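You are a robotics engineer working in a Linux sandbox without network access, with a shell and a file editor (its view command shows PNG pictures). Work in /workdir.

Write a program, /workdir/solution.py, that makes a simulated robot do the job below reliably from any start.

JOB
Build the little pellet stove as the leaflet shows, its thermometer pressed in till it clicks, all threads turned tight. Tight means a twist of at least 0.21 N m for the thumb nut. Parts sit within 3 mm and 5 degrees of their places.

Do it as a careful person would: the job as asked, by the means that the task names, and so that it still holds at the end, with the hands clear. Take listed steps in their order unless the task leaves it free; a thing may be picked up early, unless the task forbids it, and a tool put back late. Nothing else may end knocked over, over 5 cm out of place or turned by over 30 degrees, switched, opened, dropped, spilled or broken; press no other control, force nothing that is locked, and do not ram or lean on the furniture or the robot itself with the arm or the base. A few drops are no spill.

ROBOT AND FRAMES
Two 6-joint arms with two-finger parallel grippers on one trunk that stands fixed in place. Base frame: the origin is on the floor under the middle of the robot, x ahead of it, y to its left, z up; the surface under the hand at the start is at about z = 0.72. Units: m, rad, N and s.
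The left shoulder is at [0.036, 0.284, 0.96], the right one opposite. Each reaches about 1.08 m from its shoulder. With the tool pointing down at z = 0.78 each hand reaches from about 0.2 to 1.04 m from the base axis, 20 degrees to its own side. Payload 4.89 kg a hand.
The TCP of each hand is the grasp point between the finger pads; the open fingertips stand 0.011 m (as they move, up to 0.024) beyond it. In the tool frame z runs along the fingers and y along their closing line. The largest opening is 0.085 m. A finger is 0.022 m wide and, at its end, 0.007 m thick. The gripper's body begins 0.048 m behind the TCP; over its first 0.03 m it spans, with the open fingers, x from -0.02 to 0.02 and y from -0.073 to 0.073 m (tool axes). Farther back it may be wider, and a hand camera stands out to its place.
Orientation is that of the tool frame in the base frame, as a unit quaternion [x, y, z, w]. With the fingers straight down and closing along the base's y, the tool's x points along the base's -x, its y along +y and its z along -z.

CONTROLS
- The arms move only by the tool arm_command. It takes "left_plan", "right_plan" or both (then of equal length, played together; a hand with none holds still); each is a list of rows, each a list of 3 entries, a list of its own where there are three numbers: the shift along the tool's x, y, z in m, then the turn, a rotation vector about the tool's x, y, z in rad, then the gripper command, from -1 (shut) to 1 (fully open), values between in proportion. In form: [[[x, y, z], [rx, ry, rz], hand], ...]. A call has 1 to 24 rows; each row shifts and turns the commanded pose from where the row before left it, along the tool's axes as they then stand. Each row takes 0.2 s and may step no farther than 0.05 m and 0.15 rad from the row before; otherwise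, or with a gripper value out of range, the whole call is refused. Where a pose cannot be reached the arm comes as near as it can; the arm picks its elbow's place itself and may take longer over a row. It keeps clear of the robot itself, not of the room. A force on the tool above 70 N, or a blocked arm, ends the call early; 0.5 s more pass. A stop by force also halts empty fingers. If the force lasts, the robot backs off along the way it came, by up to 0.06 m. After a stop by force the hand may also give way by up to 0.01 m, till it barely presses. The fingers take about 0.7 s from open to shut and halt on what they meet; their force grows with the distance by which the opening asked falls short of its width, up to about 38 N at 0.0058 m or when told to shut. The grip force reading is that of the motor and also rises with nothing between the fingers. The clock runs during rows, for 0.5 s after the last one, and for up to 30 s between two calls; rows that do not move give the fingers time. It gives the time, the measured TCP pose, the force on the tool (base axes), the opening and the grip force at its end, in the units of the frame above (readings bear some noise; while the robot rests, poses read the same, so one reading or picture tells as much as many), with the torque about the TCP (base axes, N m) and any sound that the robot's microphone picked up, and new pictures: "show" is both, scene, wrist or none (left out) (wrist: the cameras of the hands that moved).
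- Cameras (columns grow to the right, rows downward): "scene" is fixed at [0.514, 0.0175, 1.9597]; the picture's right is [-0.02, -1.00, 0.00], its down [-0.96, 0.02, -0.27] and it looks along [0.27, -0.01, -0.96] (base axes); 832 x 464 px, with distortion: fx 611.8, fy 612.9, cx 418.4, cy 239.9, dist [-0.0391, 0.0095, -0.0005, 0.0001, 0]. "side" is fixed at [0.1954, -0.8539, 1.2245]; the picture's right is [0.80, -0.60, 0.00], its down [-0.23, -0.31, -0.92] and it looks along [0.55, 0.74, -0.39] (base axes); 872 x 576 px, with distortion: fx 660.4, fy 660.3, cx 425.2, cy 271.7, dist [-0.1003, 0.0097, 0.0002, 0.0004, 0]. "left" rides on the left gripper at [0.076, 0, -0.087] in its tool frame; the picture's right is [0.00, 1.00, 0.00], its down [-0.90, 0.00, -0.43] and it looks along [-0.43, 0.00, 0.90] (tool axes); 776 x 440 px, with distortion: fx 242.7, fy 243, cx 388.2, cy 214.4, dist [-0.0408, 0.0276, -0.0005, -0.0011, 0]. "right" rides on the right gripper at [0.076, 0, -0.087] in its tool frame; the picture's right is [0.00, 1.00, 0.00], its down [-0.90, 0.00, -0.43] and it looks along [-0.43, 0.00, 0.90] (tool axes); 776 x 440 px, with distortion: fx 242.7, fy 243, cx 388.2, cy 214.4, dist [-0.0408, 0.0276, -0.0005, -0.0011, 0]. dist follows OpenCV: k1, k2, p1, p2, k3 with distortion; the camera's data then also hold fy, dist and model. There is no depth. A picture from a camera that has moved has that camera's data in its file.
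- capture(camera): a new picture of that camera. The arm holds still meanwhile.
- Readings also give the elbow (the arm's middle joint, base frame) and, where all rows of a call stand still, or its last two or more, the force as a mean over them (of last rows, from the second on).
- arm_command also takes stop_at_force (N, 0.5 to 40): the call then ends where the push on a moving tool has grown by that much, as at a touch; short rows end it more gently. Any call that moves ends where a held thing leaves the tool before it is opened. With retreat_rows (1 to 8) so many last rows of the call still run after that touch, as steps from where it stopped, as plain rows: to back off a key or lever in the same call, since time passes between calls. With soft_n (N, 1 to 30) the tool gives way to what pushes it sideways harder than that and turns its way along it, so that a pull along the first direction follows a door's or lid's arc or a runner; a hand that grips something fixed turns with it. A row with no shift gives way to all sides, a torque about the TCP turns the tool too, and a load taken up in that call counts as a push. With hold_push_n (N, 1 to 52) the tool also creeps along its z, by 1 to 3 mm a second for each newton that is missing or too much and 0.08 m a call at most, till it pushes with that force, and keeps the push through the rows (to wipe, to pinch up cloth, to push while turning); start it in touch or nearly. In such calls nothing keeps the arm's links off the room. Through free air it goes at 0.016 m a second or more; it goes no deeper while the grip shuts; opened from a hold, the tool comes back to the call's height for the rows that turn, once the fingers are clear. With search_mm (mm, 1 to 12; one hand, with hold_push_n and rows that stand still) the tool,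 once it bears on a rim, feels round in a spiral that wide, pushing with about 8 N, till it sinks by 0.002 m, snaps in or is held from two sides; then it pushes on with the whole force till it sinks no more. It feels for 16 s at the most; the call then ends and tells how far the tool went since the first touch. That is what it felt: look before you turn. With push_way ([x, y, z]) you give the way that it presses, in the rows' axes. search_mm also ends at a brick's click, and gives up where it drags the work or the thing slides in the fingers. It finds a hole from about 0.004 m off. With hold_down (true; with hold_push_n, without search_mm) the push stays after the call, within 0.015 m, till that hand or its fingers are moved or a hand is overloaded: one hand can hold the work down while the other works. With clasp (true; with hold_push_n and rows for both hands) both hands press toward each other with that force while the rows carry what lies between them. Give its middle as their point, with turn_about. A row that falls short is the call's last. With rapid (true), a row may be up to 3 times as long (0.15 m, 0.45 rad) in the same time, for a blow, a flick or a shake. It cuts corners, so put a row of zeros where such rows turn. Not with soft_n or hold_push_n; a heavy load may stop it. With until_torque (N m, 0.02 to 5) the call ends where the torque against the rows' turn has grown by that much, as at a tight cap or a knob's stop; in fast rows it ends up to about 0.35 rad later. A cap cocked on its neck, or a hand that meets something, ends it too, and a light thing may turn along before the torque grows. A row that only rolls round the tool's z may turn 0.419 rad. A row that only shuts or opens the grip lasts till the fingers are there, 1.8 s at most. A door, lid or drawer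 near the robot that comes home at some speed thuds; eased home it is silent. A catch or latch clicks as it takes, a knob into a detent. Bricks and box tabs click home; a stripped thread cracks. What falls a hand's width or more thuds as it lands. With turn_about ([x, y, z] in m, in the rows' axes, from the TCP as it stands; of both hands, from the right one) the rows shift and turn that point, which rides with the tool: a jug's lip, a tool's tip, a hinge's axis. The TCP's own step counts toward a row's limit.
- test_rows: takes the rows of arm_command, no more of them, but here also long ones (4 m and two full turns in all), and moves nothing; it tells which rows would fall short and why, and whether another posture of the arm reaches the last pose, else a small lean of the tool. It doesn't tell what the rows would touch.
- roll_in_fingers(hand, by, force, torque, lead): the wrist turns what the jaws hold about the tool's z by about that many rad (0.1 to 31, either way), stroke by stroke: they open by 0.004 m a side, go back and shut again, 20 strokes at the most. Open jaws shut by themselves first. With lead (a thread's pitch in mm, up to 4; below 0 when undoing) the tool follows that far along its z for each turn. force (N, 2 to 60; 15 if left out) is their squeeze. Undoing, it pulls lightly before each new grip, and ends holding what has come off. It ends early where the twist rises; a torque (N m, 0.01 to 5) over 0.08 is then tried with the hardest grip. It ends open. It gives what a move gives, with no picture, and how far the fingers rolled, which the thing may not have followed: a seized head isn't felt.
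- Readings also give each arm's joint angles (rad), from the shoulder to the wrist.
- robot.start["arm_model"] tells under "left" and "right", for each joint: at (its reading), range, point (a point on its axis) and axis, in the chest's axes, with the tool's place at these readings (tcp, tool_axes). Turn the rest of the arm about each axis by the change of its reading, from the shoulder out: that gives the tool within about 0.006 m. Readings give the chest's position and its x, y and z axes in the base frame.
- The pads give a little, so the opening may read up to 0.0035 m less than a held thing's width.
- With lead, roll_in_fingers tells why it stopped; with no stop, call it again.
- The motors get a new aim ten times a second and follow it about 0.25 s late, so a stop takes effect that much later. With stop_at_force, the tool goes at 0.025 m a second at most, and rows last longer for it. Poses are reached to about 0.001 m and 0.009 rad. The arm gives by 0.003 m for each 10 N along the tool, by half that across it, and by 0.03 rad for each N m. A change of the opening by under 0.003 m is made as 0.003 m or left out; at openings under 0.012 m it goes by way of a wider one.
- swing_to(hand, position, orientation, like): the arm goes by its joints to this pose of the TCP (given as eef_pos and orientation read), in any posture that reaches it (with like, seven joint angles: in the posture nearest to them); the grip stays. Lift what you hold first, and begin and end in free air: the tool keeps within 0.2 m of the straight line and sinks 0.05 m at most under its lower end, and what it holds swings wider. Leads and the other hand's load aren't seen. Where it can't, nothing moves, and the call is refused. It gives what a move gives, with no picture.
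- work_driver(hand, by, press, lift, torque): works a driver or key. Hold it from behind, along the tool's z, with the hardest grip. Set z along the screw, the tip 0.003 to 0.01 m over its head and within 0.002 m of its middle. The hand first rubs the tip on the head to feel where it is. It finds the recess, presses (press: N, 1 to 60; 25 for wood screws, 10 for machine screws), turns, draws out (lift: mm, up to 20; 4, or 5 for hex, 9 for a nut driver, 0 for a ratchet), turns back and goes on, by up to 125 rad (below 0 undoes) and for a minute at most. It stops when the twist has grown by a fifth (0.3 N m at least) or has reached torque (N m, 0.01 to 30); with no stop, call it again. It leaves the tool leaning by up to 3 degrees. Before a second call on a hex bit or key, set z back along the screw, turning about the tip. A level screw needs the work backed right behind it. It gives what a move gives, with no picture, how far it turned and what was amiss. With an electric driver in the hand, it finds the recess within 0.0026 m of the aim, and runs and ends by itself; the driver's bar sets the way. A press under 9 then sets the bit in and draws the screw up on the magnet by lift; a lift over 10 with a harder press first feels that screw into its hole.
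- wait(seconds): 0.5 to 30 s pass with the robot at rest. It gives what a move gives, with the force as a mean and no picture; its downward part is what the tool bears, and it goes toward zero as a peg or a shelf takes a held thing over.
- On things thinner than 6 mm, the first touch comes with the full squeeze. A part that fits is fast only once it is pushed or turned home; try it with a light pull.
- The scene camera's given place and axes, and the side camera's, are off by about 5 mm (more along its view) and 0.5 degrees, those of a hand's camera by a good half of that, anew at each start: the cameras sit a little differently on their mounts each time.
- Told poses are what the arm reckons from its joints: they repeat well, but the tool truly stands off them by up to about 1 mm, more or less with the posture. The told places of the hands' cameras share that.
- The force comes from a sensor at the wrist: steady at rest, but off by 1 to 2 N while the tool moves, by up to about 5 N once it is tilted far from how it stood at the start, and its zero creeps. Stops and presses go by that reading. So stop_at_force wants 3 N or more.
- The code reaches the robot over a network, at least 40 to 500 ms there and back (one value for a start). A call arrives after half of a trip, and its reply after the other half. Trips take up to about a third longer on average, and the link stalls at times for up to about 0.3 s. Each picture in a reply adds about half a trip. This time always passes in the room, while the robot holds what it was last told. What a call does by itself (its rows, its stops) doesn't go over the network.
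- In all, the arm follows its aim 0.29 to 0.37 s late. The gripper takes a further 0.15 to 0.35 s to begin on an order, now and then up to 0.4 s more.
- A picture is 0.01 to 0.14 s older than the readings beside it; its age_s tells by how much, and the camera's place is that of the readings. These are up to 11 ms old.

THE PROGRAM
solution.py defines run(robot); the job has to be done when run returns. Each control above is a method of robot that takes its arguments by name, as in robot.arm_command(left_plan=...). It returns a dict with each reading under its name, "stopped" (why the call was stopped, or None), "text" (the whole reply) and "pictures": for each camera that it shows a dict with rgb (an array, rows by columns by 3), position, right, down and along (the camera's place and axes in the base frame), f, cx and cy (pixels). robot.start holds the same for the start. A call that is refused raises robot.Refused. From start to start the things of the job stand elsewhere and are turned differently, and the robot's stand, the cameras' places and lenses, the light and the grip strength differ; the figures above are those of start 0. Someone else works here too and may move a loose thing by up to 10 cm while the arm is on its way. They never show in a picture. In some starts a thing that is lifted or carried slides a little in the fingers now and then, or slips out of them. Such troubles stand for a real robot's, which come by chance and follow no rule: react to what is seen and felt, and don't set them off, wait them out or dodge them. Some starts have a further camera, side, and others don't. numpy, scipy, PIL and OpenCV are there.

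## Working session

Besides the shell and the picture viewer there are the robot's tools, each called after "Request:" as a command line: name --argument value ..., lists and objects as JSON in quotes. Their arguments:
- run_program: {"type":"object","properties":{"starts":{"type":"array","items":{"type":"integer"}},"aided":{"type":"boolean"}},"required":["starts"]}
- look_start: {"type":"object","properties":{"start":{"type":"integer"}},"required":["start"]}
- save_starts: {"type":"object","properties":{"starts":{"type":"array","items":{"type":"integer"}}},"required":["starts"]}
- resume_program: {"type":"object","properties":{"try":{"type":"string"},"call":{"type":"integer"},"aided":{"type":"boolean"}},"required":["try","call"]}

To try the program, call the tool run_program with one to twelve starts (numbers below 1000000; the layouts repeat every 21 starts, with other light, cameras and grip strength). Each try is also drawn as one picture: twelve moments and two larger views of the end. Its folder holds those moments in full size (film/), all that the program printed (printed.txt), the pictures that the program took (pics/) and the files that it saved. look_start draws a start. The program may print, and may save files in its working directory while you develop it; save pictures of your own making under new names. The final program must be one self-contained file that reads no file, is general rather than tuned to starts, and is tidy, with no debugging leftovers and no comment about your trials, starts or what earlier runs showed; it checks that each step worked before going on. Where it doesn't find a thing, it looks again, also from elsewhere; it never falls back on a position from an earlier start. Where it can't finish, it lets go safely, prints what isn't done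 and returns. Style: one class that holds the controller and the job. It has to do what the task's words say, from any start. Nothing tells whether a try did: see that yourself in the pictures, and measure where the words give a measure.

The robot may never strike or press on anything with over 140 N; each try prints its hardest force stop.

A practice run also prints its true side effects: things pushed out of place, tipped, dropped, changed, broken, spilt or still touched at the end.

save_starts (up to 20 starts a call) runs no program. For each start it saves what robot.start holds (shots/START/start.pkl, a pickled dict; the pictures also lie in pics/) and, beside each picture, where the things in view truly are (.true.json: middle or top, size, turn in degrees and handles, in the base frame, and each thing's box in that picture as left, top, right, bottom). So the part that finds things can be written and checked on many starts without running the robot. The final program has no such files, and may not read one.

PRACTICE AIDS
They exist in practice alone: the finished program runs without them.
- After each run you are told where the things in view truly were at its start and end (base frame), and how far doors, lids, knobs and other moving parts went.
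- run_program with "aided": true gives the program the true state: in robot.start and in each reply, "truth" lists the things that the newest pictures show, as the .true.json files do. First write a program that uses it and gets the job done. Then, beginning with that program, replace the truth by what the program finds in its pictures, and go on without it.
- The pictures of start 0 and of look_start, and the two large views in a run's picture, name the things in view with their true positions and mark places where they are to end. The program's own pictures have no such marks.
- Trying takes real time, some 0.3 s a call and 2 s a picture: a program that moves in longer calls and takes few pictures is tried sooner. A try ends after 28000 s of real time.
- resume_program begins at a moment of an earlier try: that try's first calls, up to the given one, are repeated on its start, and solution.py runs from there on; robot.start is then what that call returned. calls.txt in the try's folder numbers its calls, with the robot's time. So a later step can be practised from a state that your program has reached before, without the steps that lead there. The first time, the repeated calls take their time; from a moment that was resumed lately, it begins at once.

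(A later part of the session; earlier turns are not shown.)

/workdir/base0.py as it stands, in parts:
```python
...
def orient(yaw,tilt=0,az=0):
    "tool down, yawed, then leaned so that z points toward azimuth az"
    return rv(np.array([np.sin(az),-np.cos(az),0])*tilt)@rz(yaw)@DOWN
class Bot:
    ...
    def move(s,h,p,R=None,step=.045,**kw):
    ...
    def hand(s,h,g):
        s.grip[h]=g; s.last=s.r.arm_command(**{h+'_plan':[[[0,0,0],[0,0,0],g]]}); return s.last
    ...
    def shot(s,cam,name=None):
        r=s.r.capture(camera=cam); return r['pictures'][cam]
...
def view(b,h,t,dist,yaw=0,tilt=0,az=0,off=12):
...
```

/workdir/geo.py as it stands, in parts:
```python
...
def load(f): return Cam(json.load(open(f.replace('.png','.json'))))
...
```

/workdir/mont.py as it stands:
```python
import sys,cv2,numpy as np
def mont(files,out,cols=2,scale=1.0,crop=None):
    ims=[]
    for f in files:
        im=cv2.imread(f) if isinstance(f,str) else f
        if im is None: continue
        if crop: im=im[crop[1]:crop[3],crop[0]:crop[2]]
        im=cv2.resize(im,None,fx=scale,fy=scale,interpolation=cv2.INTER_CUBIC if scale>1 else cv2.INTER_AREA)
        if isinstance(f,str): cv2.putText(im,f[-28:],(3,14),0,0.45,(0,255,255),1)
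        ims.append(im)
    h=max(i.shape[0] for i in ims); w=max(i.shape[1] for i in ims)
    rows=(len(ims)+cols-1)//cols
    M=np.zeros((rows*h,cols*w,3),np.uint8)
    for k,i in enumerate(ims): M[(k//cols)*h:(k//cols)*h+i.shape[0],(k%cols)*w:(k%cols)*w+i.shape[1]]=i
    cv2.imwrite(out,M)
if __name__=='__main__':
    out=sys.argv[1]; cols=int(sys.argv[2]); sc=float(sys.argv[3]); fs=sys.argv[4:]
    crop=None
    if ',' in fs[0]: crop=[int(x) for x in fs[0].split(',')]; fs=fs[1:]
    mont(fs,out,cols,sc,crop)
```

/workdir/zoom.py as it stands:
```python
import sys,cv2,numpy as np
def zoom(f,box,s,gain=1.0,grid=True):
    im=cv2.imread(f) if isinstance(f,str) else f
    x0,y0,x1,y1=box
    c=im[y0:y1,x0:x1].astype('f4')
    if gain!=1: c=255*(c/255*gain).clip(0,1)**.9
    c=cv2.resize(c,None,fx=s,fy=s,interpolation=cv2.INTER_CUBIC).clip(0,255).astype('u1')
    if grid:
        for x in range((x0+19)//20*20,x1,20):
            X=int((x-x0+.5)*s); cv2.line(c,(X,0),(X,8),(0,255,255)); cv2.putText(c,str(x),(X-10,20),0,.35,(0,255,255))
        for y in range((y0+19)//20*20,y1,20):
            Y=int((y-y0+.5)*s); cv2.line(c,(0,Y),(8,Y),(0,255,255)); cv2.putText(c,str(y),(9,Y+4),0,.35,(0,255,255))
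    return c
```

```bash
cd /workdir; cat base0.py > solution.py; cat >> solution.py <<'E'
def run(robot):
    b=Bot(robot)
    R=orient(np.pi/2)
    b.move('right',[.6,-.1,.95],R); b.hand('right',-1)
    b.move('right',[.66,.08,.9],R); b.move('right',[.66,.08,.79],R)
    b.move('right',[.66,.08,.76],R,step=.005,stop_at_force=4); print('floor',b.last['right_eef_pos'])
    b.move('right',[.66,.08,.81],R); b.move('right',[.6035,.08,.81],R); b.move('right',[.6035,.08,.77],R,step=.005,stop_at_force=4); print('wall',b.last['right_eef_pos'])
    b.move('right',[.6035,.08,.81],R);b.hand('right',-.55); b.move('right',[.6035,.08,.781],R,stop_at_force=6); b.shot('right')
    b.hand('right',-1); print(b.last['right_gripper_width'],b.last['right_grasp_force'])
    for i in range(1,6): b.move('right',[.6035-.02*i,.08-.008*i,.781],R,step=.005); print(b.last['right_moment'],b.last['right_gripper_width'])
    b.shot('right')
    b.move('right',[.5035,.04,.781],orient(np.pi/2+.15),step=.005); print(b.last['right_moment']);b.shot('right')
    b.hand('right',-.5); b.move('right',[.5035,.04,.9]); b.hand('right',-1)
    # slotted block
    b.move('right',[.86,-.2,.95],orient(0,.0)); b.move('right',[.857,-.31,.95],R); b.move('right',[.857,-.31,.752],R,stop_at_force=5);b.shot('right')
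    b.move('right',[.858,-.27,.752],R,step=.004,stop_at_force=12);b.shot('right'); b.move('right',[.857,-.31,.752],R);b.move('right',[.857,-.31,.95],R)
    b.move('right',[.5,-.3,1],orient(0))
    b.hand('left',-1); b.move('left',[.607,.3,.95]); b.move('left',[.607,.3,.76]); b.move('left',[.607,.25,.76],step=.004,stop_at_force=12); b.move('left',[.607,.3,.76]);b.move('left',[.607,.3,1])
    b.shot('scene')
E
```

```text
(no output)
```

Request:
run_program --starts '[17]'

```text
start 17: the program ran to its end; ended at 76 s after 40 calls; force stops 0; side effects: ov base was pushed out of place; picture: runs/006_start17/film.png
truly, at the start (base frame, m): fire brick middle [0.696, -0.161, 0.731], turned -94.0 degrees; fire brick middle [0.452, -0.28, 0.731], turned 26.0 degrees; fire brick middle [0.681, -0.275, 0.731], turned -94.0 degrees; fire brick middle [0.677, -0.372, 0.731], turned -90.0 degrees; flame guard middle [0.834, -0.203, 0.752], turned -96.0 degrees; stove front middle [0.886, -0.208, 0.775], turned -96.0 degrees; fire grate middle [0.635, -0.46, 0.738], turned 161.0 degrees; stove hood middle [0.935, 0.448, 0.786], turned 73.0 degrees; chimney pipe middle [0.433, 0.326, 0.77], turned -80.0 degrees; rain cowl middle [0.633, 0.619, 0.742], turned -41.0 degrees; pellet hopper middle [0.405, 0.225, 0.748], turned -67.0 degrees; hopper lid middle [0.542, 0.394, 0.734], turned -158.0 degrees; thumb nut middle [0.557, 0.211, 0.727], turned 2.0 degrees; thumb nut middle [0.726, 0.574, 0.727], turned -80.0 degrees; stove thermometer middle [0.529, 0.511, 0.738], turned 134.0 degrees; slotted block middle [0.867, -0.206, 0.732], turned -96.0 degrees
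truly, at the end (base frame, m): fire brick middle [0.696, -0.161, 0.731], turned -94.0 degrees; fire brick middle [0.452, -0.28, 0.731], turned 26.0 degrees; fire brick middle [0.681, -0.275, 0.731], turned -94.0 degrees; fire brick middle [0.677, -0.372, 0.731], turned -90.0 degrees; flame guard middle [0.832, -0.199, 0.752], turned -97.0 degrees; stove front middle [0.883, -0.204, 0.775], turned -97.0 degrees; fire grate middle [0.635, -0.46, 0.738], turned 161.0 degrees; stove hood middle [0.935, 0.448, 0.786], turned 73.0 degrees; chimney pipe middle [0.433, 0.326, 0.77], turned -80.0 degrees; rain cowl middle [0.633, 0.619, 0.742], turned -41.0 degrees; pellet hopper middle [0.405, 0.225, 0.748], turned -67.0 degrees; hopper lid middle [0.542, 0.394, 0.734], turned -158.0 degrees; thumb nut middle [0.557, 0.211, 0.727], turned 2.0 degrees; thumb nut middle [0.726, 0.574, 0.727], turned -80.0 degrees; stove thermometer middle [0.529, 0.511, 0.738], turned 134.0 degrees; thermometer block middle [0.607, 0.229, 0.736], turned -90.0 degrees
6  0.16  0.16] F [-0.4, 0.1, 0.6] t 20.1
0.0042 34.2
right to [0.5835 0.072  0.781 ] err mm [4.5 0.2 0.2] deg [ 0.49 -0.97  0.65] F [17.9, 4.3, 0.5] t 24.0
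[0.27, -0.33, 0.41] 0.0042
right to [0.5635 0.064  0.781 ] err mm [-0.2  0.3  0.5] deg [ 0.08 -0.08  0.81] F [16.2, 1.7, 0.7] t 26.1
[0.29, -0.43, 0.61] 0.0042
right to [0.5435 0.056  0.781 ] err mm [-0.   1.5  0.5] deg [0. 0. 0.] F [17.6, 4.0, 0.9] t 28.0
[0.24, -0.34, 0.74] 0.0046
right to [0.5235 0.048  0.781 ] err mm [0.6 0.3 0.3] deg [ 0.08 -0.08  0.  ] F [19.3, 4.9, 0.8] t 29.9
[0.16, -0.29, 0.73] 0.0046
right to [0.5035 0.04   0.781 ] err mm [-0.6  0.2  0.8] deg [-0.   -0.16  0.  ] F [19.2, 5.9, 0.6] t 31.8
[-0.05, -0.3, 0.74] 0.0046
right to [0.5035 0.04   0.781 ] err mm [-0.3  0.   0.9] deg [-0.14  0.72 -3.  ] F [15.1, 4.9, 1.4] t 33.4
[-0.09, -0.32, -0.88]
right to [0.5035 0.04   0.9   ] err mm [-5.1 -0.6 -1.4] deg [-0.27  0.88  1.78] F [-0.8, -0.1, 0.0] t 37.1
right to [ 0.86 -0.2   0.95] err mm [0.4 0.3 1.5] deg [-0.34  0.11  0.11] F [0.0, 0.2, 0.8] t 42.8
right to [ 0.857 -0.31   0.95 ] err mm [-0.1 -0.1 -1.1] deg [ 0.4  -0.08  0.08] F [-0.9, 0.4, 0.0] t 46.1
stopped stopped in row 5 (right hand): the force on the tool changed by as much as was asked; the commanded pose now lies on the row's line, as far along as the tool got
right to [ 0.857 -0.31   0.752] err mm [ 0.9 -1.1 27.5] deg [-0.08 -0.08  0.  ] F [0.5, 0.3, 0.3] t 54.1
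stopped stopped in row 6 (right hand): the force on the tool changed by as much as was asked; the commanded pose now lies on the row's line, as far along as the tool got
right to [ 0.858 -0.27   0.752] err mm [  1.3 -30.9  25.1] deg [ 0.24 -0.73 -0.16] F [0.2, 0.3, 0.5] t 56.2
right to [ 0.857 -0.31   0.752] err mm [ 3.2 -3.2  9.7] deg [ 0.41 -0.73 -0.49] F [3.0, -4.8, 17.2] t 57.6
right to [ 0.857 -0.31   0.95 ] err mm [-0.4  4.3 -9.1] deg [-0.49  0.81  0.65] F [-0.6, 0.0, 0.2] t 59.5
right to [ 0.5 -0.3  1. ] err mm [0.1 1.  0.8] deg [0. 0. 0.] F [-0.6, -0.1, 0.5] t 62.9
left to [0.607 0.3   0.95 ] err mm [-0.1  0.5 -0.1] deg [-0.   -0.11  0.  ] F [0.0, -0.2, 0.2] t 66.7
left to [0.607 0.3   0.76 ] err mm [ 0.  -0.2  0.2] deg [ 0.    0.11 -0.  ] F [-0.3, -0.2, 0.0] t 68.6
left to [0.607 0.25  0.76 ] err mm [-0.5  0.5  0. ] deg [0. 0. 0.] F [-0.1, 0.3, -0.1] t 72.1
left to [0.607 0.3   0.76 ] err mm [-0.8  0.1  0.2] deg [-0.11  0.   -0.  ] F [0.2, 0.2, 0.5] t 73.4
left to [0.607 0.3   1.   ] err mm [-0.3 -0.7  0.2] deg [ 0.11 -0.11  0.  ] F [0.2, 0.2, -0.1] t 75.5
```

```bash
cd /workdir; grep -E "floor|wall" runs/006_start17/printed.txt; python3 -c "
import pickle,numpy as np
from scipy.spatial.transform import Rotation as Rot
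for i in range(0,21,4):
    s=pickle.load(open(f'shots/{i}/start.pkl','rb'))
    for h in('left','right'):
        R=Rot.from_quat(s[h+'_orientation']).as_matrix(); c=s['pictures'][h]
        print(i,(R.T@(c['position']-s[h+'_eef_pos'])).round(4),(R.T@c['along']).round(4),(R.T@c['right']).round(4),c['f'],c['cx'],c['cy'],c['dist'][:2])
"
mkdir -p src; cat > src/a_geometry.py <<'E'
"""Builds the little pellet stove: finds the parts by fitting solid models to pictures, then seats them by feel."""
from types import SimpleNamespace as Record

import cv2
import numpy as np
from scipy.spatial.transform import Rotation

X, Y, Z = np.eye(3)
TABLE = 0.72


# ---------------------------------------------------------------- frames

def frame(place=(0, 0, 0), turn=(0, 0, 0)):
    """The 4 x 4 pose with this origin and rotation vector."""
    pose = np.eye(4)
    pose[:3, :3] = cv2.Rodrigues(np.array(turn, float))[0]
    pose[:3, 3] = place
    return pose


def flat(x, y, yaw=0.0, z=TABLE):
    return frame((x, y, z), Z * yaw)


def inverse(pose):
    return np.linalg.inv(pose)


def carry(pose, points):
    return np.asarray(points, float) @ pose[:3, :3].T + pose[:3, 3]


def shifted(pose, by):
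    return frame(by) @ pose


def turn_of(pose):
    return Rotation.from_matrix(pose[:3, :3]).as_rotvec()


def yaw_of(pose):
    return np.arctan2(pose[1, 0] - pose[0, 1], pose[0, 0] + pose[1, 1])


def lean_of(pose):
    return np.arccos(min(1.0, abs(pose[2, 2])))


def size(vector):
    return np.linalg.norm(vector, axis=-1)


def unit(vector):
    return vector / np.maximum(size(vector), 1e-12)[..., None]


def apart(a, b):
    """The distance between two poses, seen from above."""
    return size(a[:2, 3] - b[:2, 3])


def between(a, b, share):
    """The pose this share of the way from a to b."""
    pose = a @ frame(turn=turn_of(inverse(a) @ b) * share)
    pose[:3, 3] = a[:3, 3] + (b[:3, 3] - a[:3, 3]) * share
    return pose


# ---------------------------------------------------------------- solids

def prism(outline, axis, low, high, paint):
    """A convex outline (in the other two axes, in their order) drawn out along an axis."""
    outline = np.array(outline, float)
    ends = [np.insert(outline, axis, level, axis=1) for level in (low, high)]
    along = np.eye(3)[axis]
    normals = unit(np.cross(np.roll(ends[0], -1, 0) - ends[0], along))
    normals *= np.sign(np.sum(normals * (ends[0] - ends[0].mean(0)), 1))[:, None]
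    planes = np.vstack([np.c_[normals, np.sum(normals * ends[0], 1)], [*-along, -low], [*along, high]])
    edges = [np.stack(pair, 1) for pair in (ends, *((end, np.roll(end, 1, 0)) for end in ends))]
    return Record(planes=planes, edges=np.vstack(edges), paint=paint)


def box(xs, ys, zs, paint):
    return prism([(xs[0], ys[0]), (xs[1], ys[0]), (xs[1], ys[1]), (xs[0], ys[1])], 2, *zs, paint)


def both(half, middle=0.0):
    return middle - half, middle + half


def fence(xs, ys, zs, wall, paint):
    """Four walls around an inner rectangle."""
    wide = ys[0] - wall, ys[1] + wall
    return [box((xs[0] - wall, xs[0]), wide, zs, paint), box((xs[1], xs[1] + wall), wide, zs, paint),
            box(xs, (wide[0], ys[0]), zs, paint), box(xs, (ys[1], wide[1]), zs, paint)]


def tube(radius, zs, paint, bore=0.0, at=(0, 0)):
    return Record(radius=radius, bore=bore, zs=zs, at=np.array(at, float), paint=paint)


def model(solids, spacing=0.004):
    """A rigid thing made of prisms and upright tubes, with points along all its edges."""
    prisms = [s for s in solids if hasattr(s, 'planes')]
    tubes = [s for s in solids if hasattr(s, 'bore')]
    points, tangents = [], []
    for a, b in (edge for s in prisms for edge in s.edges):
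        count = max(1, round(size(b - a) / spacing))
        points.append(a + np.outer((np.arange(count) + 0.5) / count, b - a))
        tangents.append(np.tile(unit(b - a), (count, 1)))
    for s in tubes:
        for radius in filter(None, (s.radius, s.bore)):
            angles = np.linspace(0, 2 * np.pi, max(16, round(2 * np.pi * radius / spacing)), endpoint=False)
            ring = np.c_[np.cos(angles), np.sin(angles), 0 * angles]
            points += [radius * ring + (*s.at, z) for z in s.zs]
            tangents += [np.cross(Z, ring)] * 2
    most = max((len(s.planes) for s in prisms), default=1)
    planes = np.array([np.resize(s.planes, (most, 4)) for s in prisms]).reshape(-1, most, 4)
    points = np.vstack(points)
    return Record(planes=planes, tubes=tubes, paints=np.array([s.paint for s in prisms + tubes]), points=points,
                  tangents=np.vstack(tangents), spacing=spacing, low=points.min(0), high=points.max(0))


def trace(shape, eye, rays):
    """For each ray the depth, normal and paint of the first surface that it meets."""
    depths, normals = [], []
    if len(shape.planes):
        slope = np.einsum('spk,nk->snp', shape.planes[..., :3], rays)
        slope[abs(slope) < 1e-9] = 1e-9
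        cuts = (shape.planes[..., 3] - shape.planes[..., :3] @ eye)[:, None] / slope
        entries = np.where(slope < 0, cuts, -np.inf)
        entry = entries.max(2)
        hit = (entry < np.where(slope > 0, cuts, np.inf).min(2)) & (entry > 0)
        depths += list(np.where(hit, entry, np.inf))
        normals += [planes[face, :3] for planes, face in zip(shape.planes, entries.argmax(2))]
    climb = np.where(abs(rays[:, 2]) < 1e-9, 1e-9, rays[:, 2])
    square = np.sum(rays[:, :2] ** 2, 1) + 1e-12
    for s in shape.tubes:
        off = eye[:2] - s.at
        middle = -(rays[:, :2] @ off) / square
        outer, inner = (middle ** 2 - (off @ off - r * r) / square for r in (s.radius, s.bore))
        half, hollow = np.sqrt(outer.clip(0)), np.sqrt(inner.clip(0))
        first, last = np.sort([(z - eye[2]) / climb for z in s.zs], 0)
        entry = np.maximum(first, middle - half)
        inside = abs(entry - middle) < hollow
        entry = np.where(inside, middle + hollow, entry)
        depths.append(np.where((entry < np.minimum(last, middle + half)) & (entry > 0), entry, np.inf))
        side = unit(np.c_[off + rays[:, :2] * entry[:, None], 0 * entry]) * np.where(inside, -1, 1)[:, None]
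        normals.append(np.where((entry == first)[:, None], -np.sign(climb)[:, None] * Z, side))
    nearest, each = np.argmin(depths, 0), np.arange(len(rays))
    return np.array(depths)[nearest, each], np.array(normals)[nearest, each], shape.paints[nearest]


def distance(shape, points):
    """How far each point is from the model (a little short near corners, below zero inside)."""
    gaps = [np.full(len(points), np.inf)]
    if len(shape.planes):
        gaps.append((shape.planes[..., :3] @ points.T - shape.planes[..., 3:]).max(1).min(0))
    for s in shape.tubes:
        radial = size(points[:, :2] - s.at)
        gaps.append(np.max([radial - s.radius, s.bore - radial if s.bore else radial - s.radius,
                            s.zs[0] - points[:, 2], points[:, 2] - s.zs[1]], 0))
    return np.min(gaps, 0)


def outline_points(shape, eye):
    """The model's edge points and their tangents, with the tubes' outlines as seen from the eye."""
    points, tangents = [shape.points], [shape.tangents]
    for s in shape.tubes:
        way = eye[:2] - s.at
        count = int((s.zs[1] - s.zs[0]) / shape.spacing * 1.5)
        if size(way) > s.radius and count:
            spread = np.arccos(s.radius / size(way))
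            levels = np.interp(np.arange(count) + 0.5, (0, count), s.zs)
            for angle in np.arctan2(way[1], way[0]) + np.array([-spread, spread]):
                foot = s.at + s.radius * np.array([np.cos(angle), np.sin(angle)])
                points.append(np.c_[np.tile(foot, (count, 1)), levels])
                tangents.append(np.tile(Z, (count, 1)))
    return np.vstack(points), np.vstack(tangents)


E
```

```text
floor [0.6606, 0.0802, 0.7736]
wall [0.6035, 0.0805, 0.7876]
0 [ 0.0759 -0.0005 -0.0865] [-4.293e-01 -3.000e-04  9.031e-01] [-6.e-04  1.e+00  1.e-04] 242.7 388.2 214.4 [-0.0408  0.0276]
0 [ 0.0753 -0.0005 -0.0868] [-4.293e-01 -3.000e-04  9.032e-01] [-3.e-04  1.e+00  2.e-04] 242.7 388.2 214.4 [-0.0408  0.0276]
4 [ 0.0757  0.0004 -0.0863] [-4.300e-01  4.000e-04  9.029e-01] [-5.e-04  1.e+00 -6.e-04] 242.7 388.2 214.4 [-0.0408  0.0276]
4 [ 0.0761  0.0014 -0.0863] [-4.289e-01  7.000e-04  9.034e-01] [ 0.e+00  1.e+00 -7.e-04] 242.7 388.2 214.4 [-0.0408  0.0276]
8 [ 0.0771  0.0002 -0.0864] [-4.297e-01  2.000e-04  9.030e-01] [2.e-03 1.e+00 7.e-04] 242.7 388.2 214.4 [-0.0408  0.0276]
8 [ 0.0772 -0.0002 -0.0863] [-0.4293 -0.0012  0.9031] [2.0e-04 1.0e+00 1.4e-03] 242.7 388.2 214.4 [-0.0408  0.0276]
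12 [ 0.0753 -0.0007 -0.0864] [-4.300e-01 -3.000e-04  9.028e-01] [-2.e-04  1.e+00  1.e-04] 242.7 388.2 214.4 [-0.0408  0.0276]
12 [ 0.0747  0.0003 -0.0864] [-4.301e-01 -1.000e-04  9.028e-01] [-5.e-04  1.e+00  0.e+00] 242.7 388.2 214.4 [-0.0408  0.0276]
16 [ 0.077   0.0012 -0.0862] [-0.4307 -0.002   0.9025] [-0.0017  1.      0.0015] 242.7 388.2 214.4 [-0.0408  0.0276]
16 [ 0.0779  0.0002 -0.0863] [-0.4307 -0.0018  0.9025] [-0.0019  1.      0.0011] 242.7 388.2 214.4 [-0.0408  0.0276]
20 [ 0.0758 -0.0004 -0.0862] [-4.317e-01  1.000e-04  9.021e-01] [-2.e-04  1.e+00 -2.e-04] 242.7 388.2 214.4 [-0.0408  0.0276]
20 [ 0.0753 -0.0001 -0.0867] [-4.309e-01  8.000e-04  9.024e-01] [ 1.3e-03  1.0e+00 -2.0e-04] 242.7 388.2 214.4 [-0.0408  0.0276]
```

```bash
cd /workdir; cat > src/c_vision.py <<'E'
# ---------------------------------------------------------------- pictures

def camera_pose(view):
    """Where the camera stood: its told place with the correction found for its mount."""
    return view.told @ view.mount.fix


def project(view, points):
    """The pixels of points that are given in the camera's frame."""
    x, y = (points[:, :2] / np.maximum(points[:, 2:], 1e-3)).T
    k1, k2, p1, p2, k3 = view.dist
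    r2 = np.minimum(x * x + y * y, view.widest)
    gain = 1 + r2 * (k1 + r2 * (k2 + r2 * k3))
    return np.c_[x * gain + 2 * p1 * x * y + p2 * (r2 + 2 * x * x),
                 y * gain + 2 * p2 * x * y + p1 * (r2 + 2 * y * y)] * view.focal + view.centre


def make_view(picture, mount, hands):
    """A picture with its camera's data, and the hands (model, pose) that may hide things in it."""
    u, _, vt = np.linalg.svd(np.array([picture['right'], picture['down'], picture['along']], float).T)
    told = frame(picture['position'])
    told[:3, :3] = u @ vt
    image = cv2.GaussianBlur(np.asarray(picture['rgb'], np.float32), (0, 0), 0.7)
    focal = np.array([picture['f'], picture.get('fy', picture['f'])])
    centre = np.array([picture['cx'], picture['cy']])
    return Record(image=np.log(image + 12), told=told, mount=mount, hands=hands, focal=focal, centre=centre,
                  dist=np.array(picture.get('dist', np.zeros(5)), float), widest=1.2 * np.sum((centre / focal) ** 2))


def sample(image, pixels):
    """The picture's values at these pixels, an array of any shape by two."""
    listed = pixels.reshape(len(pixels), -1, 2).astype(np.float32)
    values = cv2.remap(image, listed, None, cv2.INTER_LINEAR, borderMode=cv2.BORDER_REPLICATE)
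    return values.reshape(*pixels.shape[:-1], -1)


def in_sight(view, points, others=(), border=4):
    """Which points (base frame) lie in the picture, hidden neither by a hand nor by the other things."""
    camera = camera_pose(view)
    local = carry(inverse(camera), points)
    pixels = project(view, local)
    rows, columns = view.image.shape[:2]
    seen = (local[:, 2] > 0.03) & np.all((pixels > border) & (pixels < (columns - border, rows - border)), 1)
    for shape, pose in (*view.hands, *others):
        if seen.any():
            eye = carry(inverse(pose), camera[:3, 3])
            rays = carry(inverse(pose), points[seen]) - eye
            seen[seen] = trace(shape, eye, unit(rays))[0] > size(rays) - 0.002
    return seen


def visible_edges(view, shape, pose, others=()):
    """The model's edge points that show in the view, each with the contrast expected across it (0: unknown)."""
    eye = carry(inverse(pose), camera_pose(view)[:3, 3])
    points, tangents = outline_points(shape, eye)
    keep = in_sight(view, carry(pose, points), others)
    points, tangents = points[keep], tangents[keep]
    reach = size(points - eye)
    across = np.cross(unit(points - eye), tangents)
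    slant = size(across)
    across = unit(across)
    (d0, n0, p0), (d1, n1, p1) = (trace(shape, eye, unit(points + across * side - eye)) for side in (-2e-4, 2e-4))
    nearer = np.minimum(d0, d1)
    step = abs(d0.clip(0, 9) - d1.clip(0, 9)) > 0.004
    keep = (abs(nearer - reach) < 0.003) & (slant > 0.25) & (step | (p0 != p1) | (np.sum(n0 * n1, 1) < 0.9))
    tones = [np.where(np.isfinite(d), TONES[p] + 0.5 * (n @ pose[2, :3] - 1), 0.0)
             for d, n, p in ((d0, n0, p0), (d1, n1, p1))]
    contrast = np.nan_to_num(tones[1] - tones[0])
    return Record(view=view, points=points[keep], tangents=tangents[keep], across=across[keep],
                  sign=(np.sign(contrast) * (abs(contrast) > 0.3))[keep], rim=np.isinf(d0 + d1)[keep])


def edge_pixels(edges, pose, camera=None):
    """Where the edge points fall in their view, and the unit normals of the edges there."""
    local = inverse(camera_pose(edges.view) if camera is None else camera) @ pose
    pixels, ahead, aside = (project(edges.view, carry(local, edges.points + 1e-4 * way))
                            for way in (0, edges.tangents, edges.across))
    normals = unit(ahead - pixels)[:, ::-1] * (1, -1)
    return pixels, normals * np.sign(np.sum(normals * (aside - pixels), 1))[:, None]


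def edge_profiles(edges, pixels, normals, reach):
    """How strongly the picture shows the expected edge at each half pixel along each normal."""
    steps = np.arange(-reach - 1, reach + 1.1, 0.5)
    lines = pixels[:, None] + steps[:, None] * normals[:, None]
    along = normals[:, None, ::-1] * (1, -1)
    values = sum(sample(edges.view.image, lines + k * along) for k in (-1.5, 0, 1.5)) / 3
    slope = values[:, 2:] - values[:, :-2]
    grey = slope.mean(2)
    colour = (size(slope - grey[..., None]) - 0.012).clip(0)
    grey = np.where(edges.sign[:, None] == 0, abs(grey), (grey * edges.sign[:, None]).clip(0))
    return steps[1:-1], np.hypot(grey, colour)


def match_edges(edges, pose, reach):
    """For each edge point the pixel of the best edge near it, that edge's normal and how clear it is (0 to 1)."""
    pixels, normals = edge_pixels(edges, pose)
    steps, strength = edge_profiles(edges, pixels, normals, reach)
    before, middle, after = strength[:, :-2], strength[:, 1:-1], strength[:, 2:]
    clear = np.where((middle >= before) & (middle > after), middle ** 2 / (middle ** 2 + FAINT ** 2), 0)
    best = np.argmax(clear * middle ** 0.25 * np.exp(-0.7 * (steps[1:-1] / reach) ** 2), 1)
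    before, middle, after, clear = (v[np.arange(len(best)), best] for v in (before, middle, after, clear))
    offset = steps[1:-1][best] + (0.25 * (before - after) / np.minimum(before - 2 * middle + after, -1e-9)).clip(-1, 1)
    return pixels + normals * offset[:, None], normals, clear


def edge_support(all_edges, poses):
    """For each of these nearby poses, the share of the edge points that fall on edges of the pictures."""
    total, count = np.zeros(len(poses)), 1e-9
    for edges in all_edges:
        pixels, normals = edge_pixels(edges, poses[0])
        local = inverse(camera_pose(edges.view)) @ poses
        moved = np.einsum('pij,nj->pni', local[:, :3, :3], edges.points) + local[:, None, :3, 3]
        offsets = np.sum((project(edges.view, moved.reshape(-1, 3)).reshape(len(poses), -1, 2) - pixels) * normals, 2)
        steps, strength = edge_profiles(edges, pixels, normals, int(min(60, abs(offsets).max() + 1)))
        clear = strength ** 2 / (strength ** 2 + (2 * FAINT) ** 2)
        index = np.rint((offsets - steps[0]) * 2).astype(int).clip(0, len(steps) - 1)
        total += clear[np.arange(len(pixels)), index].sum(1)
        count += len(pixels)
    return total / count


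def fit(views, shape, pose, slack, others=(), reaches=(4, 3, 2, 1.5), calibrate=False, centre=(0, 0, 0)):
    """Moves the model till its edges lie on those of the pictures.

    slack is how far it may shift and turn (about centre) along its own axes. With calibrate the mounts of the
    cameras are corrected too. Gives the pose and the share of the edge points that were found.
    """
    mounts = list({id(v.mount): v.mount for v in views}.values()) if calibrate else []
    spread = np.concatenate([slack] + [m.slack for m in mounts])
    free = np.flatnonzero(spread)
    start, state, share = pose @ frame(centre), np.zeros(len(spread)), 0.0
    for k, mount in enumerate(mounts, 1):
        state[6 * k:6 * k + 6] = *mount.fix[:3, 3], *turn_of(mount.fix)

    def apply(values):
        for k, mount in enumerate(mounts, 1):
            mount.fix = frame(*values[6 * k:6 * k + 6].reshape(2, 3))
        return start @ frame(values[:3], values[3:6]) @ frame(np.negative(centre))

    def misses(values):
        moved = apply(values)
        return np.concatenate([np.sum((project(e.view, carry(inverse(camera_pose(e.view)) @ moved, e.points))
                                       - found) * normals, 1) for e, (found, normals, _) in zip(all_edges, matches)])

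    for reach in reaches:
        all_edges = [e for e in (visible_edges(v, shape, pose, others) for v in views) if len(e.points) > 5]
        if not all_edges:
            return pose, 0.0
        matches = [match_edges(e, pose, reach) for e in all_edges]
        clear = np.concatenate([m[2] for m in matches])
        miss = misses(state)
        slopes = np.array([(misses(state + 1e-5 * np.eye(len(state))[k]) - miss) / 1e-5 for k in free]).T
        step = np.zeros(len(free))
        for _ in range(6):
            left = miss + slopes @ step
            weights = clear / (1 + (left / (0.35 * reach)) ** 2) ** 2
            step = -np.linalg.solve((slopes.T * weights) @ slopes + np.diag(spread[free] ** -2.0),
                                    (slopes.T * weights) @ miss + state[free] / spread[free] ** 2)
        state[free] += step
        pose = apply(state)
        share = float(np.mean(clear * (abs(miss + slopes @ step) < 1.0)))
    return pose, share


E
cat > src/b_models.py <<'E'
# ---------------------------------------------------------------- the parts

IRON, BLACK, STEEL, RED, WOOD, CLAY, BRASS, GREEN, WHITE, SHEET = range(10)
TONES = np.array([-0.7, -1.8, np.nan, np.nan, np.nan, 0.7, np.nan, np.nan, 0.8, np.nan])
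FAINT = 0.025
MM = 0.001


E
cat > dev.py <<'E'
import glob,json,os,sys,pickle,time
exec(''.join(open(f).read() for f in sorted(glob.glob('/workdir/src/[a-c]*.py'))))
from mont import mont
from zoom import zoom
np.set_printoptions(precision=4,suppress=True,linewidth=160)
MOUNT=frame((.076,0,-.0865)); MOUNT[:3,:3]=np.array([[0,1,0],[-.9029,0,-.4299],[-.4299,0,.9029]]).T
def newmount(k=1): return Record(fix=np.eye(4),slack=np.array([.003]*3+[.005]*3)*k)
def loadview(f,mount,hand=None):
    d=json.load(open(f[:-4]+'.json')); d['rgb']=cv2.imread(f)[...,::-1]
    v=make_view(d,mount,[]); v.file=f; v.tool=v.told@inverse(MOUNT)
    if hand is not None: v.hands=[(hand,v.tool)]
    return v
def draw(v,items,s=3,gain=1.0,pad=15,box=None,maxw=780):
    im=cv2.imread(v.file) if hasattr(v,'file') else (np.exp(v.image)-12).clip(0,255).astype('u1')[...,::-1]
    E=[(visible_edges(v,sh,p),p) for sh,p in items]; E=[(e,edge_pixels(e,p)[0]) for e,p in E if len(e.points)]
    if box is None:
        if not E: return im[:50,:50]
        A=np.vstack([p for e,p in E]); box=[*np.maximum(A.min(0)-pad,0).astype(int),*np.minimum(A.max(0)+pad,im.shape[1::-1]).astype(int)]
    s=min(s,maxw/(box[2]-box[0]),maxw*.75/(box[3]-box[1]))
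    c=np.ascontiguousarray(zoom(im,box,s,gain,False))
    for e,P in E:
        for p,sg in zip(P,e.sign):
            q=(p-box[:2]+.5)*s-.5; cv2.circle(c,tuple((q*8).astype(int)),6,(0,255,0) if sg else (0,255,255),-1,cv2.LINE_AA,3)
    return c
def fitdims(build,P,names,groups,mounts,iters=(4,3,3,2,2,1.5,1.5),prior=3.):
    """groups: list of dict(views,pose,slack); P in mm"""
    P=dict(P); P0=dict(P)
    for reach in iters:
        sh=build(P); J=[];r=[];w=[]
        dsh=[]
        for n in names:
            for eps in(1e-3,-1e-3):
                s2=build({**P,n:P[n]+eps})
                if len(s2.points)==len(sh.points): break
            dsh.append((s2,eps))
        N=len(names)+6*len(groups)+6*len(mounts)
        for gi,g in enumerate(groups):
            for v in g['views']:
                e=visible_edges(v,sh,g['pose'],g.get('others',()))
                if len(e.points)<5: continue
                eye=carry(inverse(g['pose']),camera_pose(v)[:3,3]); allp=outline_points(sh,eye)[0]
                from scipy.spatial import cKDTree
                idx=cKDTree(allp).query(e.points)[1]
                f,nm,cl=match_edges(e,g['pose'],reach)
                def m(pts,pose,cam): return np.sum((project(v,carry(inverse(cam)@pose,pts))-f)*nm,1)
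                cam=camera_pose(v); m0=m(e.points,g['pose'],cam); j=np.zeros((len(m0),N))
                for k,(s2,eps) in enumerate(dsh):
                    p2=outline_points(s2,eye)[0]
                    if len(p2)==len(allp): j[:,k]=(m(p2[idx],g['pose'],cam)-m0)/eps
                for k in range(6):
                    d=np.eye(6)[k]*1e-5; D=frame(d[:3],d[3:])
                    j[:,len(names)+6*gi+k]=(m(e.points,g['pose']@D,cam)-m0)/1e-5
                    for mi,mo in enumerate(mounts):
                        if mo is v.mount: j[:,len(names)+6*len(groups)+6*mi+k]=(m(e.points,g['pose'],cam@D)-m0)/1e-5
                J.append(j);r.append(m0);w.append(cl)
        J=np.vstack(J);r=np.concatenate(r);cl=np.concatenate(w)
        sp=np.concatenate([[prior]*len(names)]+[np.array(g['slack'])+1e-9 for g in groups]+[m.slack for m in mounts])
        x0=np.concatenate([[P[n]-P0[n] for n in names],np.zeros(6*len(groups))]+[np.r_[m.fix[:3,3],turn_of(m.fix)] for m in mounts])
        st=np.zeros(N)
        for _ in range(6):
            l=r+J@st; w=cl/(1+(l/(.35*reach))**2)**2; H=(J.T*w)@J+np.diag(sp**-2.); st=-np.linalg.solve(H,(J.T*w)@r+x0/sp**2)
        for k,n in enumerate(names): P[n]+=st[k]
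        for gi,g in enumerate(groups): g['pose']=g['pose']@frame(*st[len(names)+6*gi:][:6].reshape(2,3))
        for mi,mo in enumerate(mounts): mo.fix=mo.fix@frame(*st[len(names)+6*len(groups)+6*mi:][:6].reshape(2,3))
    l=r+J@st; sd=np.sqrt(np.diag(np.linalg.inv(H)))
    print('n',len(r),'share',np.mean(cl*(abs(l)<1)).round(3),'mad',np.median(abs(l[cl>.5])).round(3))
    print(', '.join(f'{n}={P[n]:.2f}'+('?' if sd[k]>.4 else '') for k,n in enumerate(names)))
    for g in groups: print('pose',g['pose'][:3,3],np.degrees(turn_of(g['pose'])).round(2))
    for m in mounts: print('mount',(m.fix[:3,3]*1e3).round(2),np.degrees(turn_of(m.fix)).round(2))
    return P
E
cat >> src/b_models.py <<'E'
def hand_model(opening):
    """The gripper and its camera in the tool's frame."""
    pad, tip = opening / 2, fingertip(opening)
    solids = [tube(0.044, (-0.25, -0.075), BLACK), box(both(0.02), both(0.04), (-0.08, -0.05), BLACK)]
    for side in (-1, 1):
        finger = [(pad, tip), (pad + 0.007, tip), (pad + 0.017, tip - 0.028), (pad + 0.033, tip - 0.05), (pad, tip - 0.05)]
        links = [(pad + 0.014, tip - 0.036), (pad + 0.034, tip - 0.048), (0.07, -0.078), (0.045, -0.092), (0.004, -0.078),
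                 (pad, tip - 0.042)]
        solids += [prism(np.multiply(outline, (side, 1)), 0, *both(half), BLACK)
                   for outline, half in ((finger, 0.0115), (links, 0.02))]
    return model(solids, 0.008)


def fingertip(opening):
    """How far the fingertips stand beyond the TCP."""
    return np.sqrt(0.0575 ** 2 - (opening / 2 - 0.0057) ** 2) - 0.033


E
cat > tmp/m_base.py <<'E'
import sys; sys.path.insert(0,'/workdir')
from dev import *
def base(P):
    p=Record(**{k:v*MM for k,v in P.items()})
    S=[box((p.x0,p.x1),both(p.w),(p.zb,p.zf),IRON)]
    S+=fence((p.bx0,p.bx1),both(p.by),(p.zf,p.zw),p.wall,IRON)
    S+=[box((p.sx,p.sx2),both(p.sy2),(p.zf,p.zs),IRON),box((p.bx1+p.wall,p.sx),both(p.sy),(p.zf,p.zf+.0002),BLACK)]
    S+=fence((p.gx0,p.gx1),both(p.gy),(p.zf,p.zg),p.gw,IRON)
    for s in(-1,1):
        o=lambda a,b:sorted((s*a,s*b))
        S+=[box((p.bx1+p.wall,p.sx),o(p.sy,p.sy2),(p.zf,p.zs),IRON),box(both(p.ew),o(p.w,p.ey),(p.zb,p.ez),IRON),
            tube(p.pr,(p.ez,p.pz),IRON,at=(0,s*p.py)),tube(p.pr,(p.pz,p.pz+.0002),STEEL,at=(0,s*p.py)),tube(p.tr,(p.pz,p.tz),STEEL,at=(0,s*p.py)),
            box((p.k0,p.k1),o(p.ky0,p.ky2),(p.zf,p.kz),IRON),box((p.k2,p.k3),o(p.ky0,p.ky2),(p.zf,p.kz),IRON),box((p.k1,p.k2),o(p.ky1,p.ky2),(p.zf,p.kz),IRON)]
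    return model(S)
P=dict(x0=-149,x1=143,w=114,zb=24,zf=30,bx0=-129,bx1=53,by=101.5,zw=44,wall=4,sx=61.5,sx2=65,sy=91.5,sy2=95,zs=44,gx0=71,gx1=130,gy=66.5,zg=38,gw=3,ew=15,ey=151,ez=30,pr=8,pz=79,py=139.5,tr=4,tz=98,k0=-147,k1=-144,k2=-140,k3=-137,ky0=84,ky1=111,ky2=114,kz=55)
if __name__=='__main__':
    m=newmount(); H=hand_model(.085)
    V=[loadview(f'/workdir/runs/005_start17/pics/{k:03d}_left.png',m,H) for k in (6,12,18,25,33,40,47,53)]
    t=time.time(); pose,sh=fit(V,base(P),flat(.735,.0795,0),[.01,.01,0,0,0,.1],calibrate=True,reaches=(6,5,4,3)); print(pose[:3,3],yaw_of(pose),sh,time.time()-t)
    g=[dict(views=V,pose=pose,slack=[.01,.01,0,0,0,.1])]
    P=fitdims(base,P,[k for k in P if k!='zf'],g,[m],iters=(5,4,4,3,3,2,2,1.5,1.5))
    pickle.dump((P,g[0]['pose'],m),open('/workdir/tmp/base.pkl','wb'))
    mont([draw(V[k],[(base(P),g[0]['pose'])],gain=1.6,maxw=1000) for k in(1,2,3,7)],'/workdir/tmp/a.png',2)
E
python3 tmp/m_base.py
```

```text
[0.7365 0.08   0.72  ] -0.0015065588786228373 0.5216679259668574 0.7920811176300049
n 8117 share 0.671 mad 0.363
x0=-146.47, x1=142.10, w=114.70, zb=18.93, bx0=-128.21, bx1=53.97, by=101.87, zw=43.33, wall=4.28, sx=61.79, sx2=65.73, sy=90.69, sy2=94.76, zs=43.99, gx0=71.34, gx1=130.48, gy=66.60, zg=36.99, gw=3.20, ew=17.39, ey=152.17, ez=27.66, pr=7.77, pz=77.92, py=140.62, tr=3.66, tz=98.07, k0=-146.44, k1=-143.52, k2=-139.35, k3=-135.92, ky0=82.10, ky1=112.66, ky2=112.59, kz=55.37
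pose [0.7361 0.08   0.72  ] [ 0.    0.   -0.04]
mount [0.98 0.45 1.54] [-0.04  0.21 -0.06]
```

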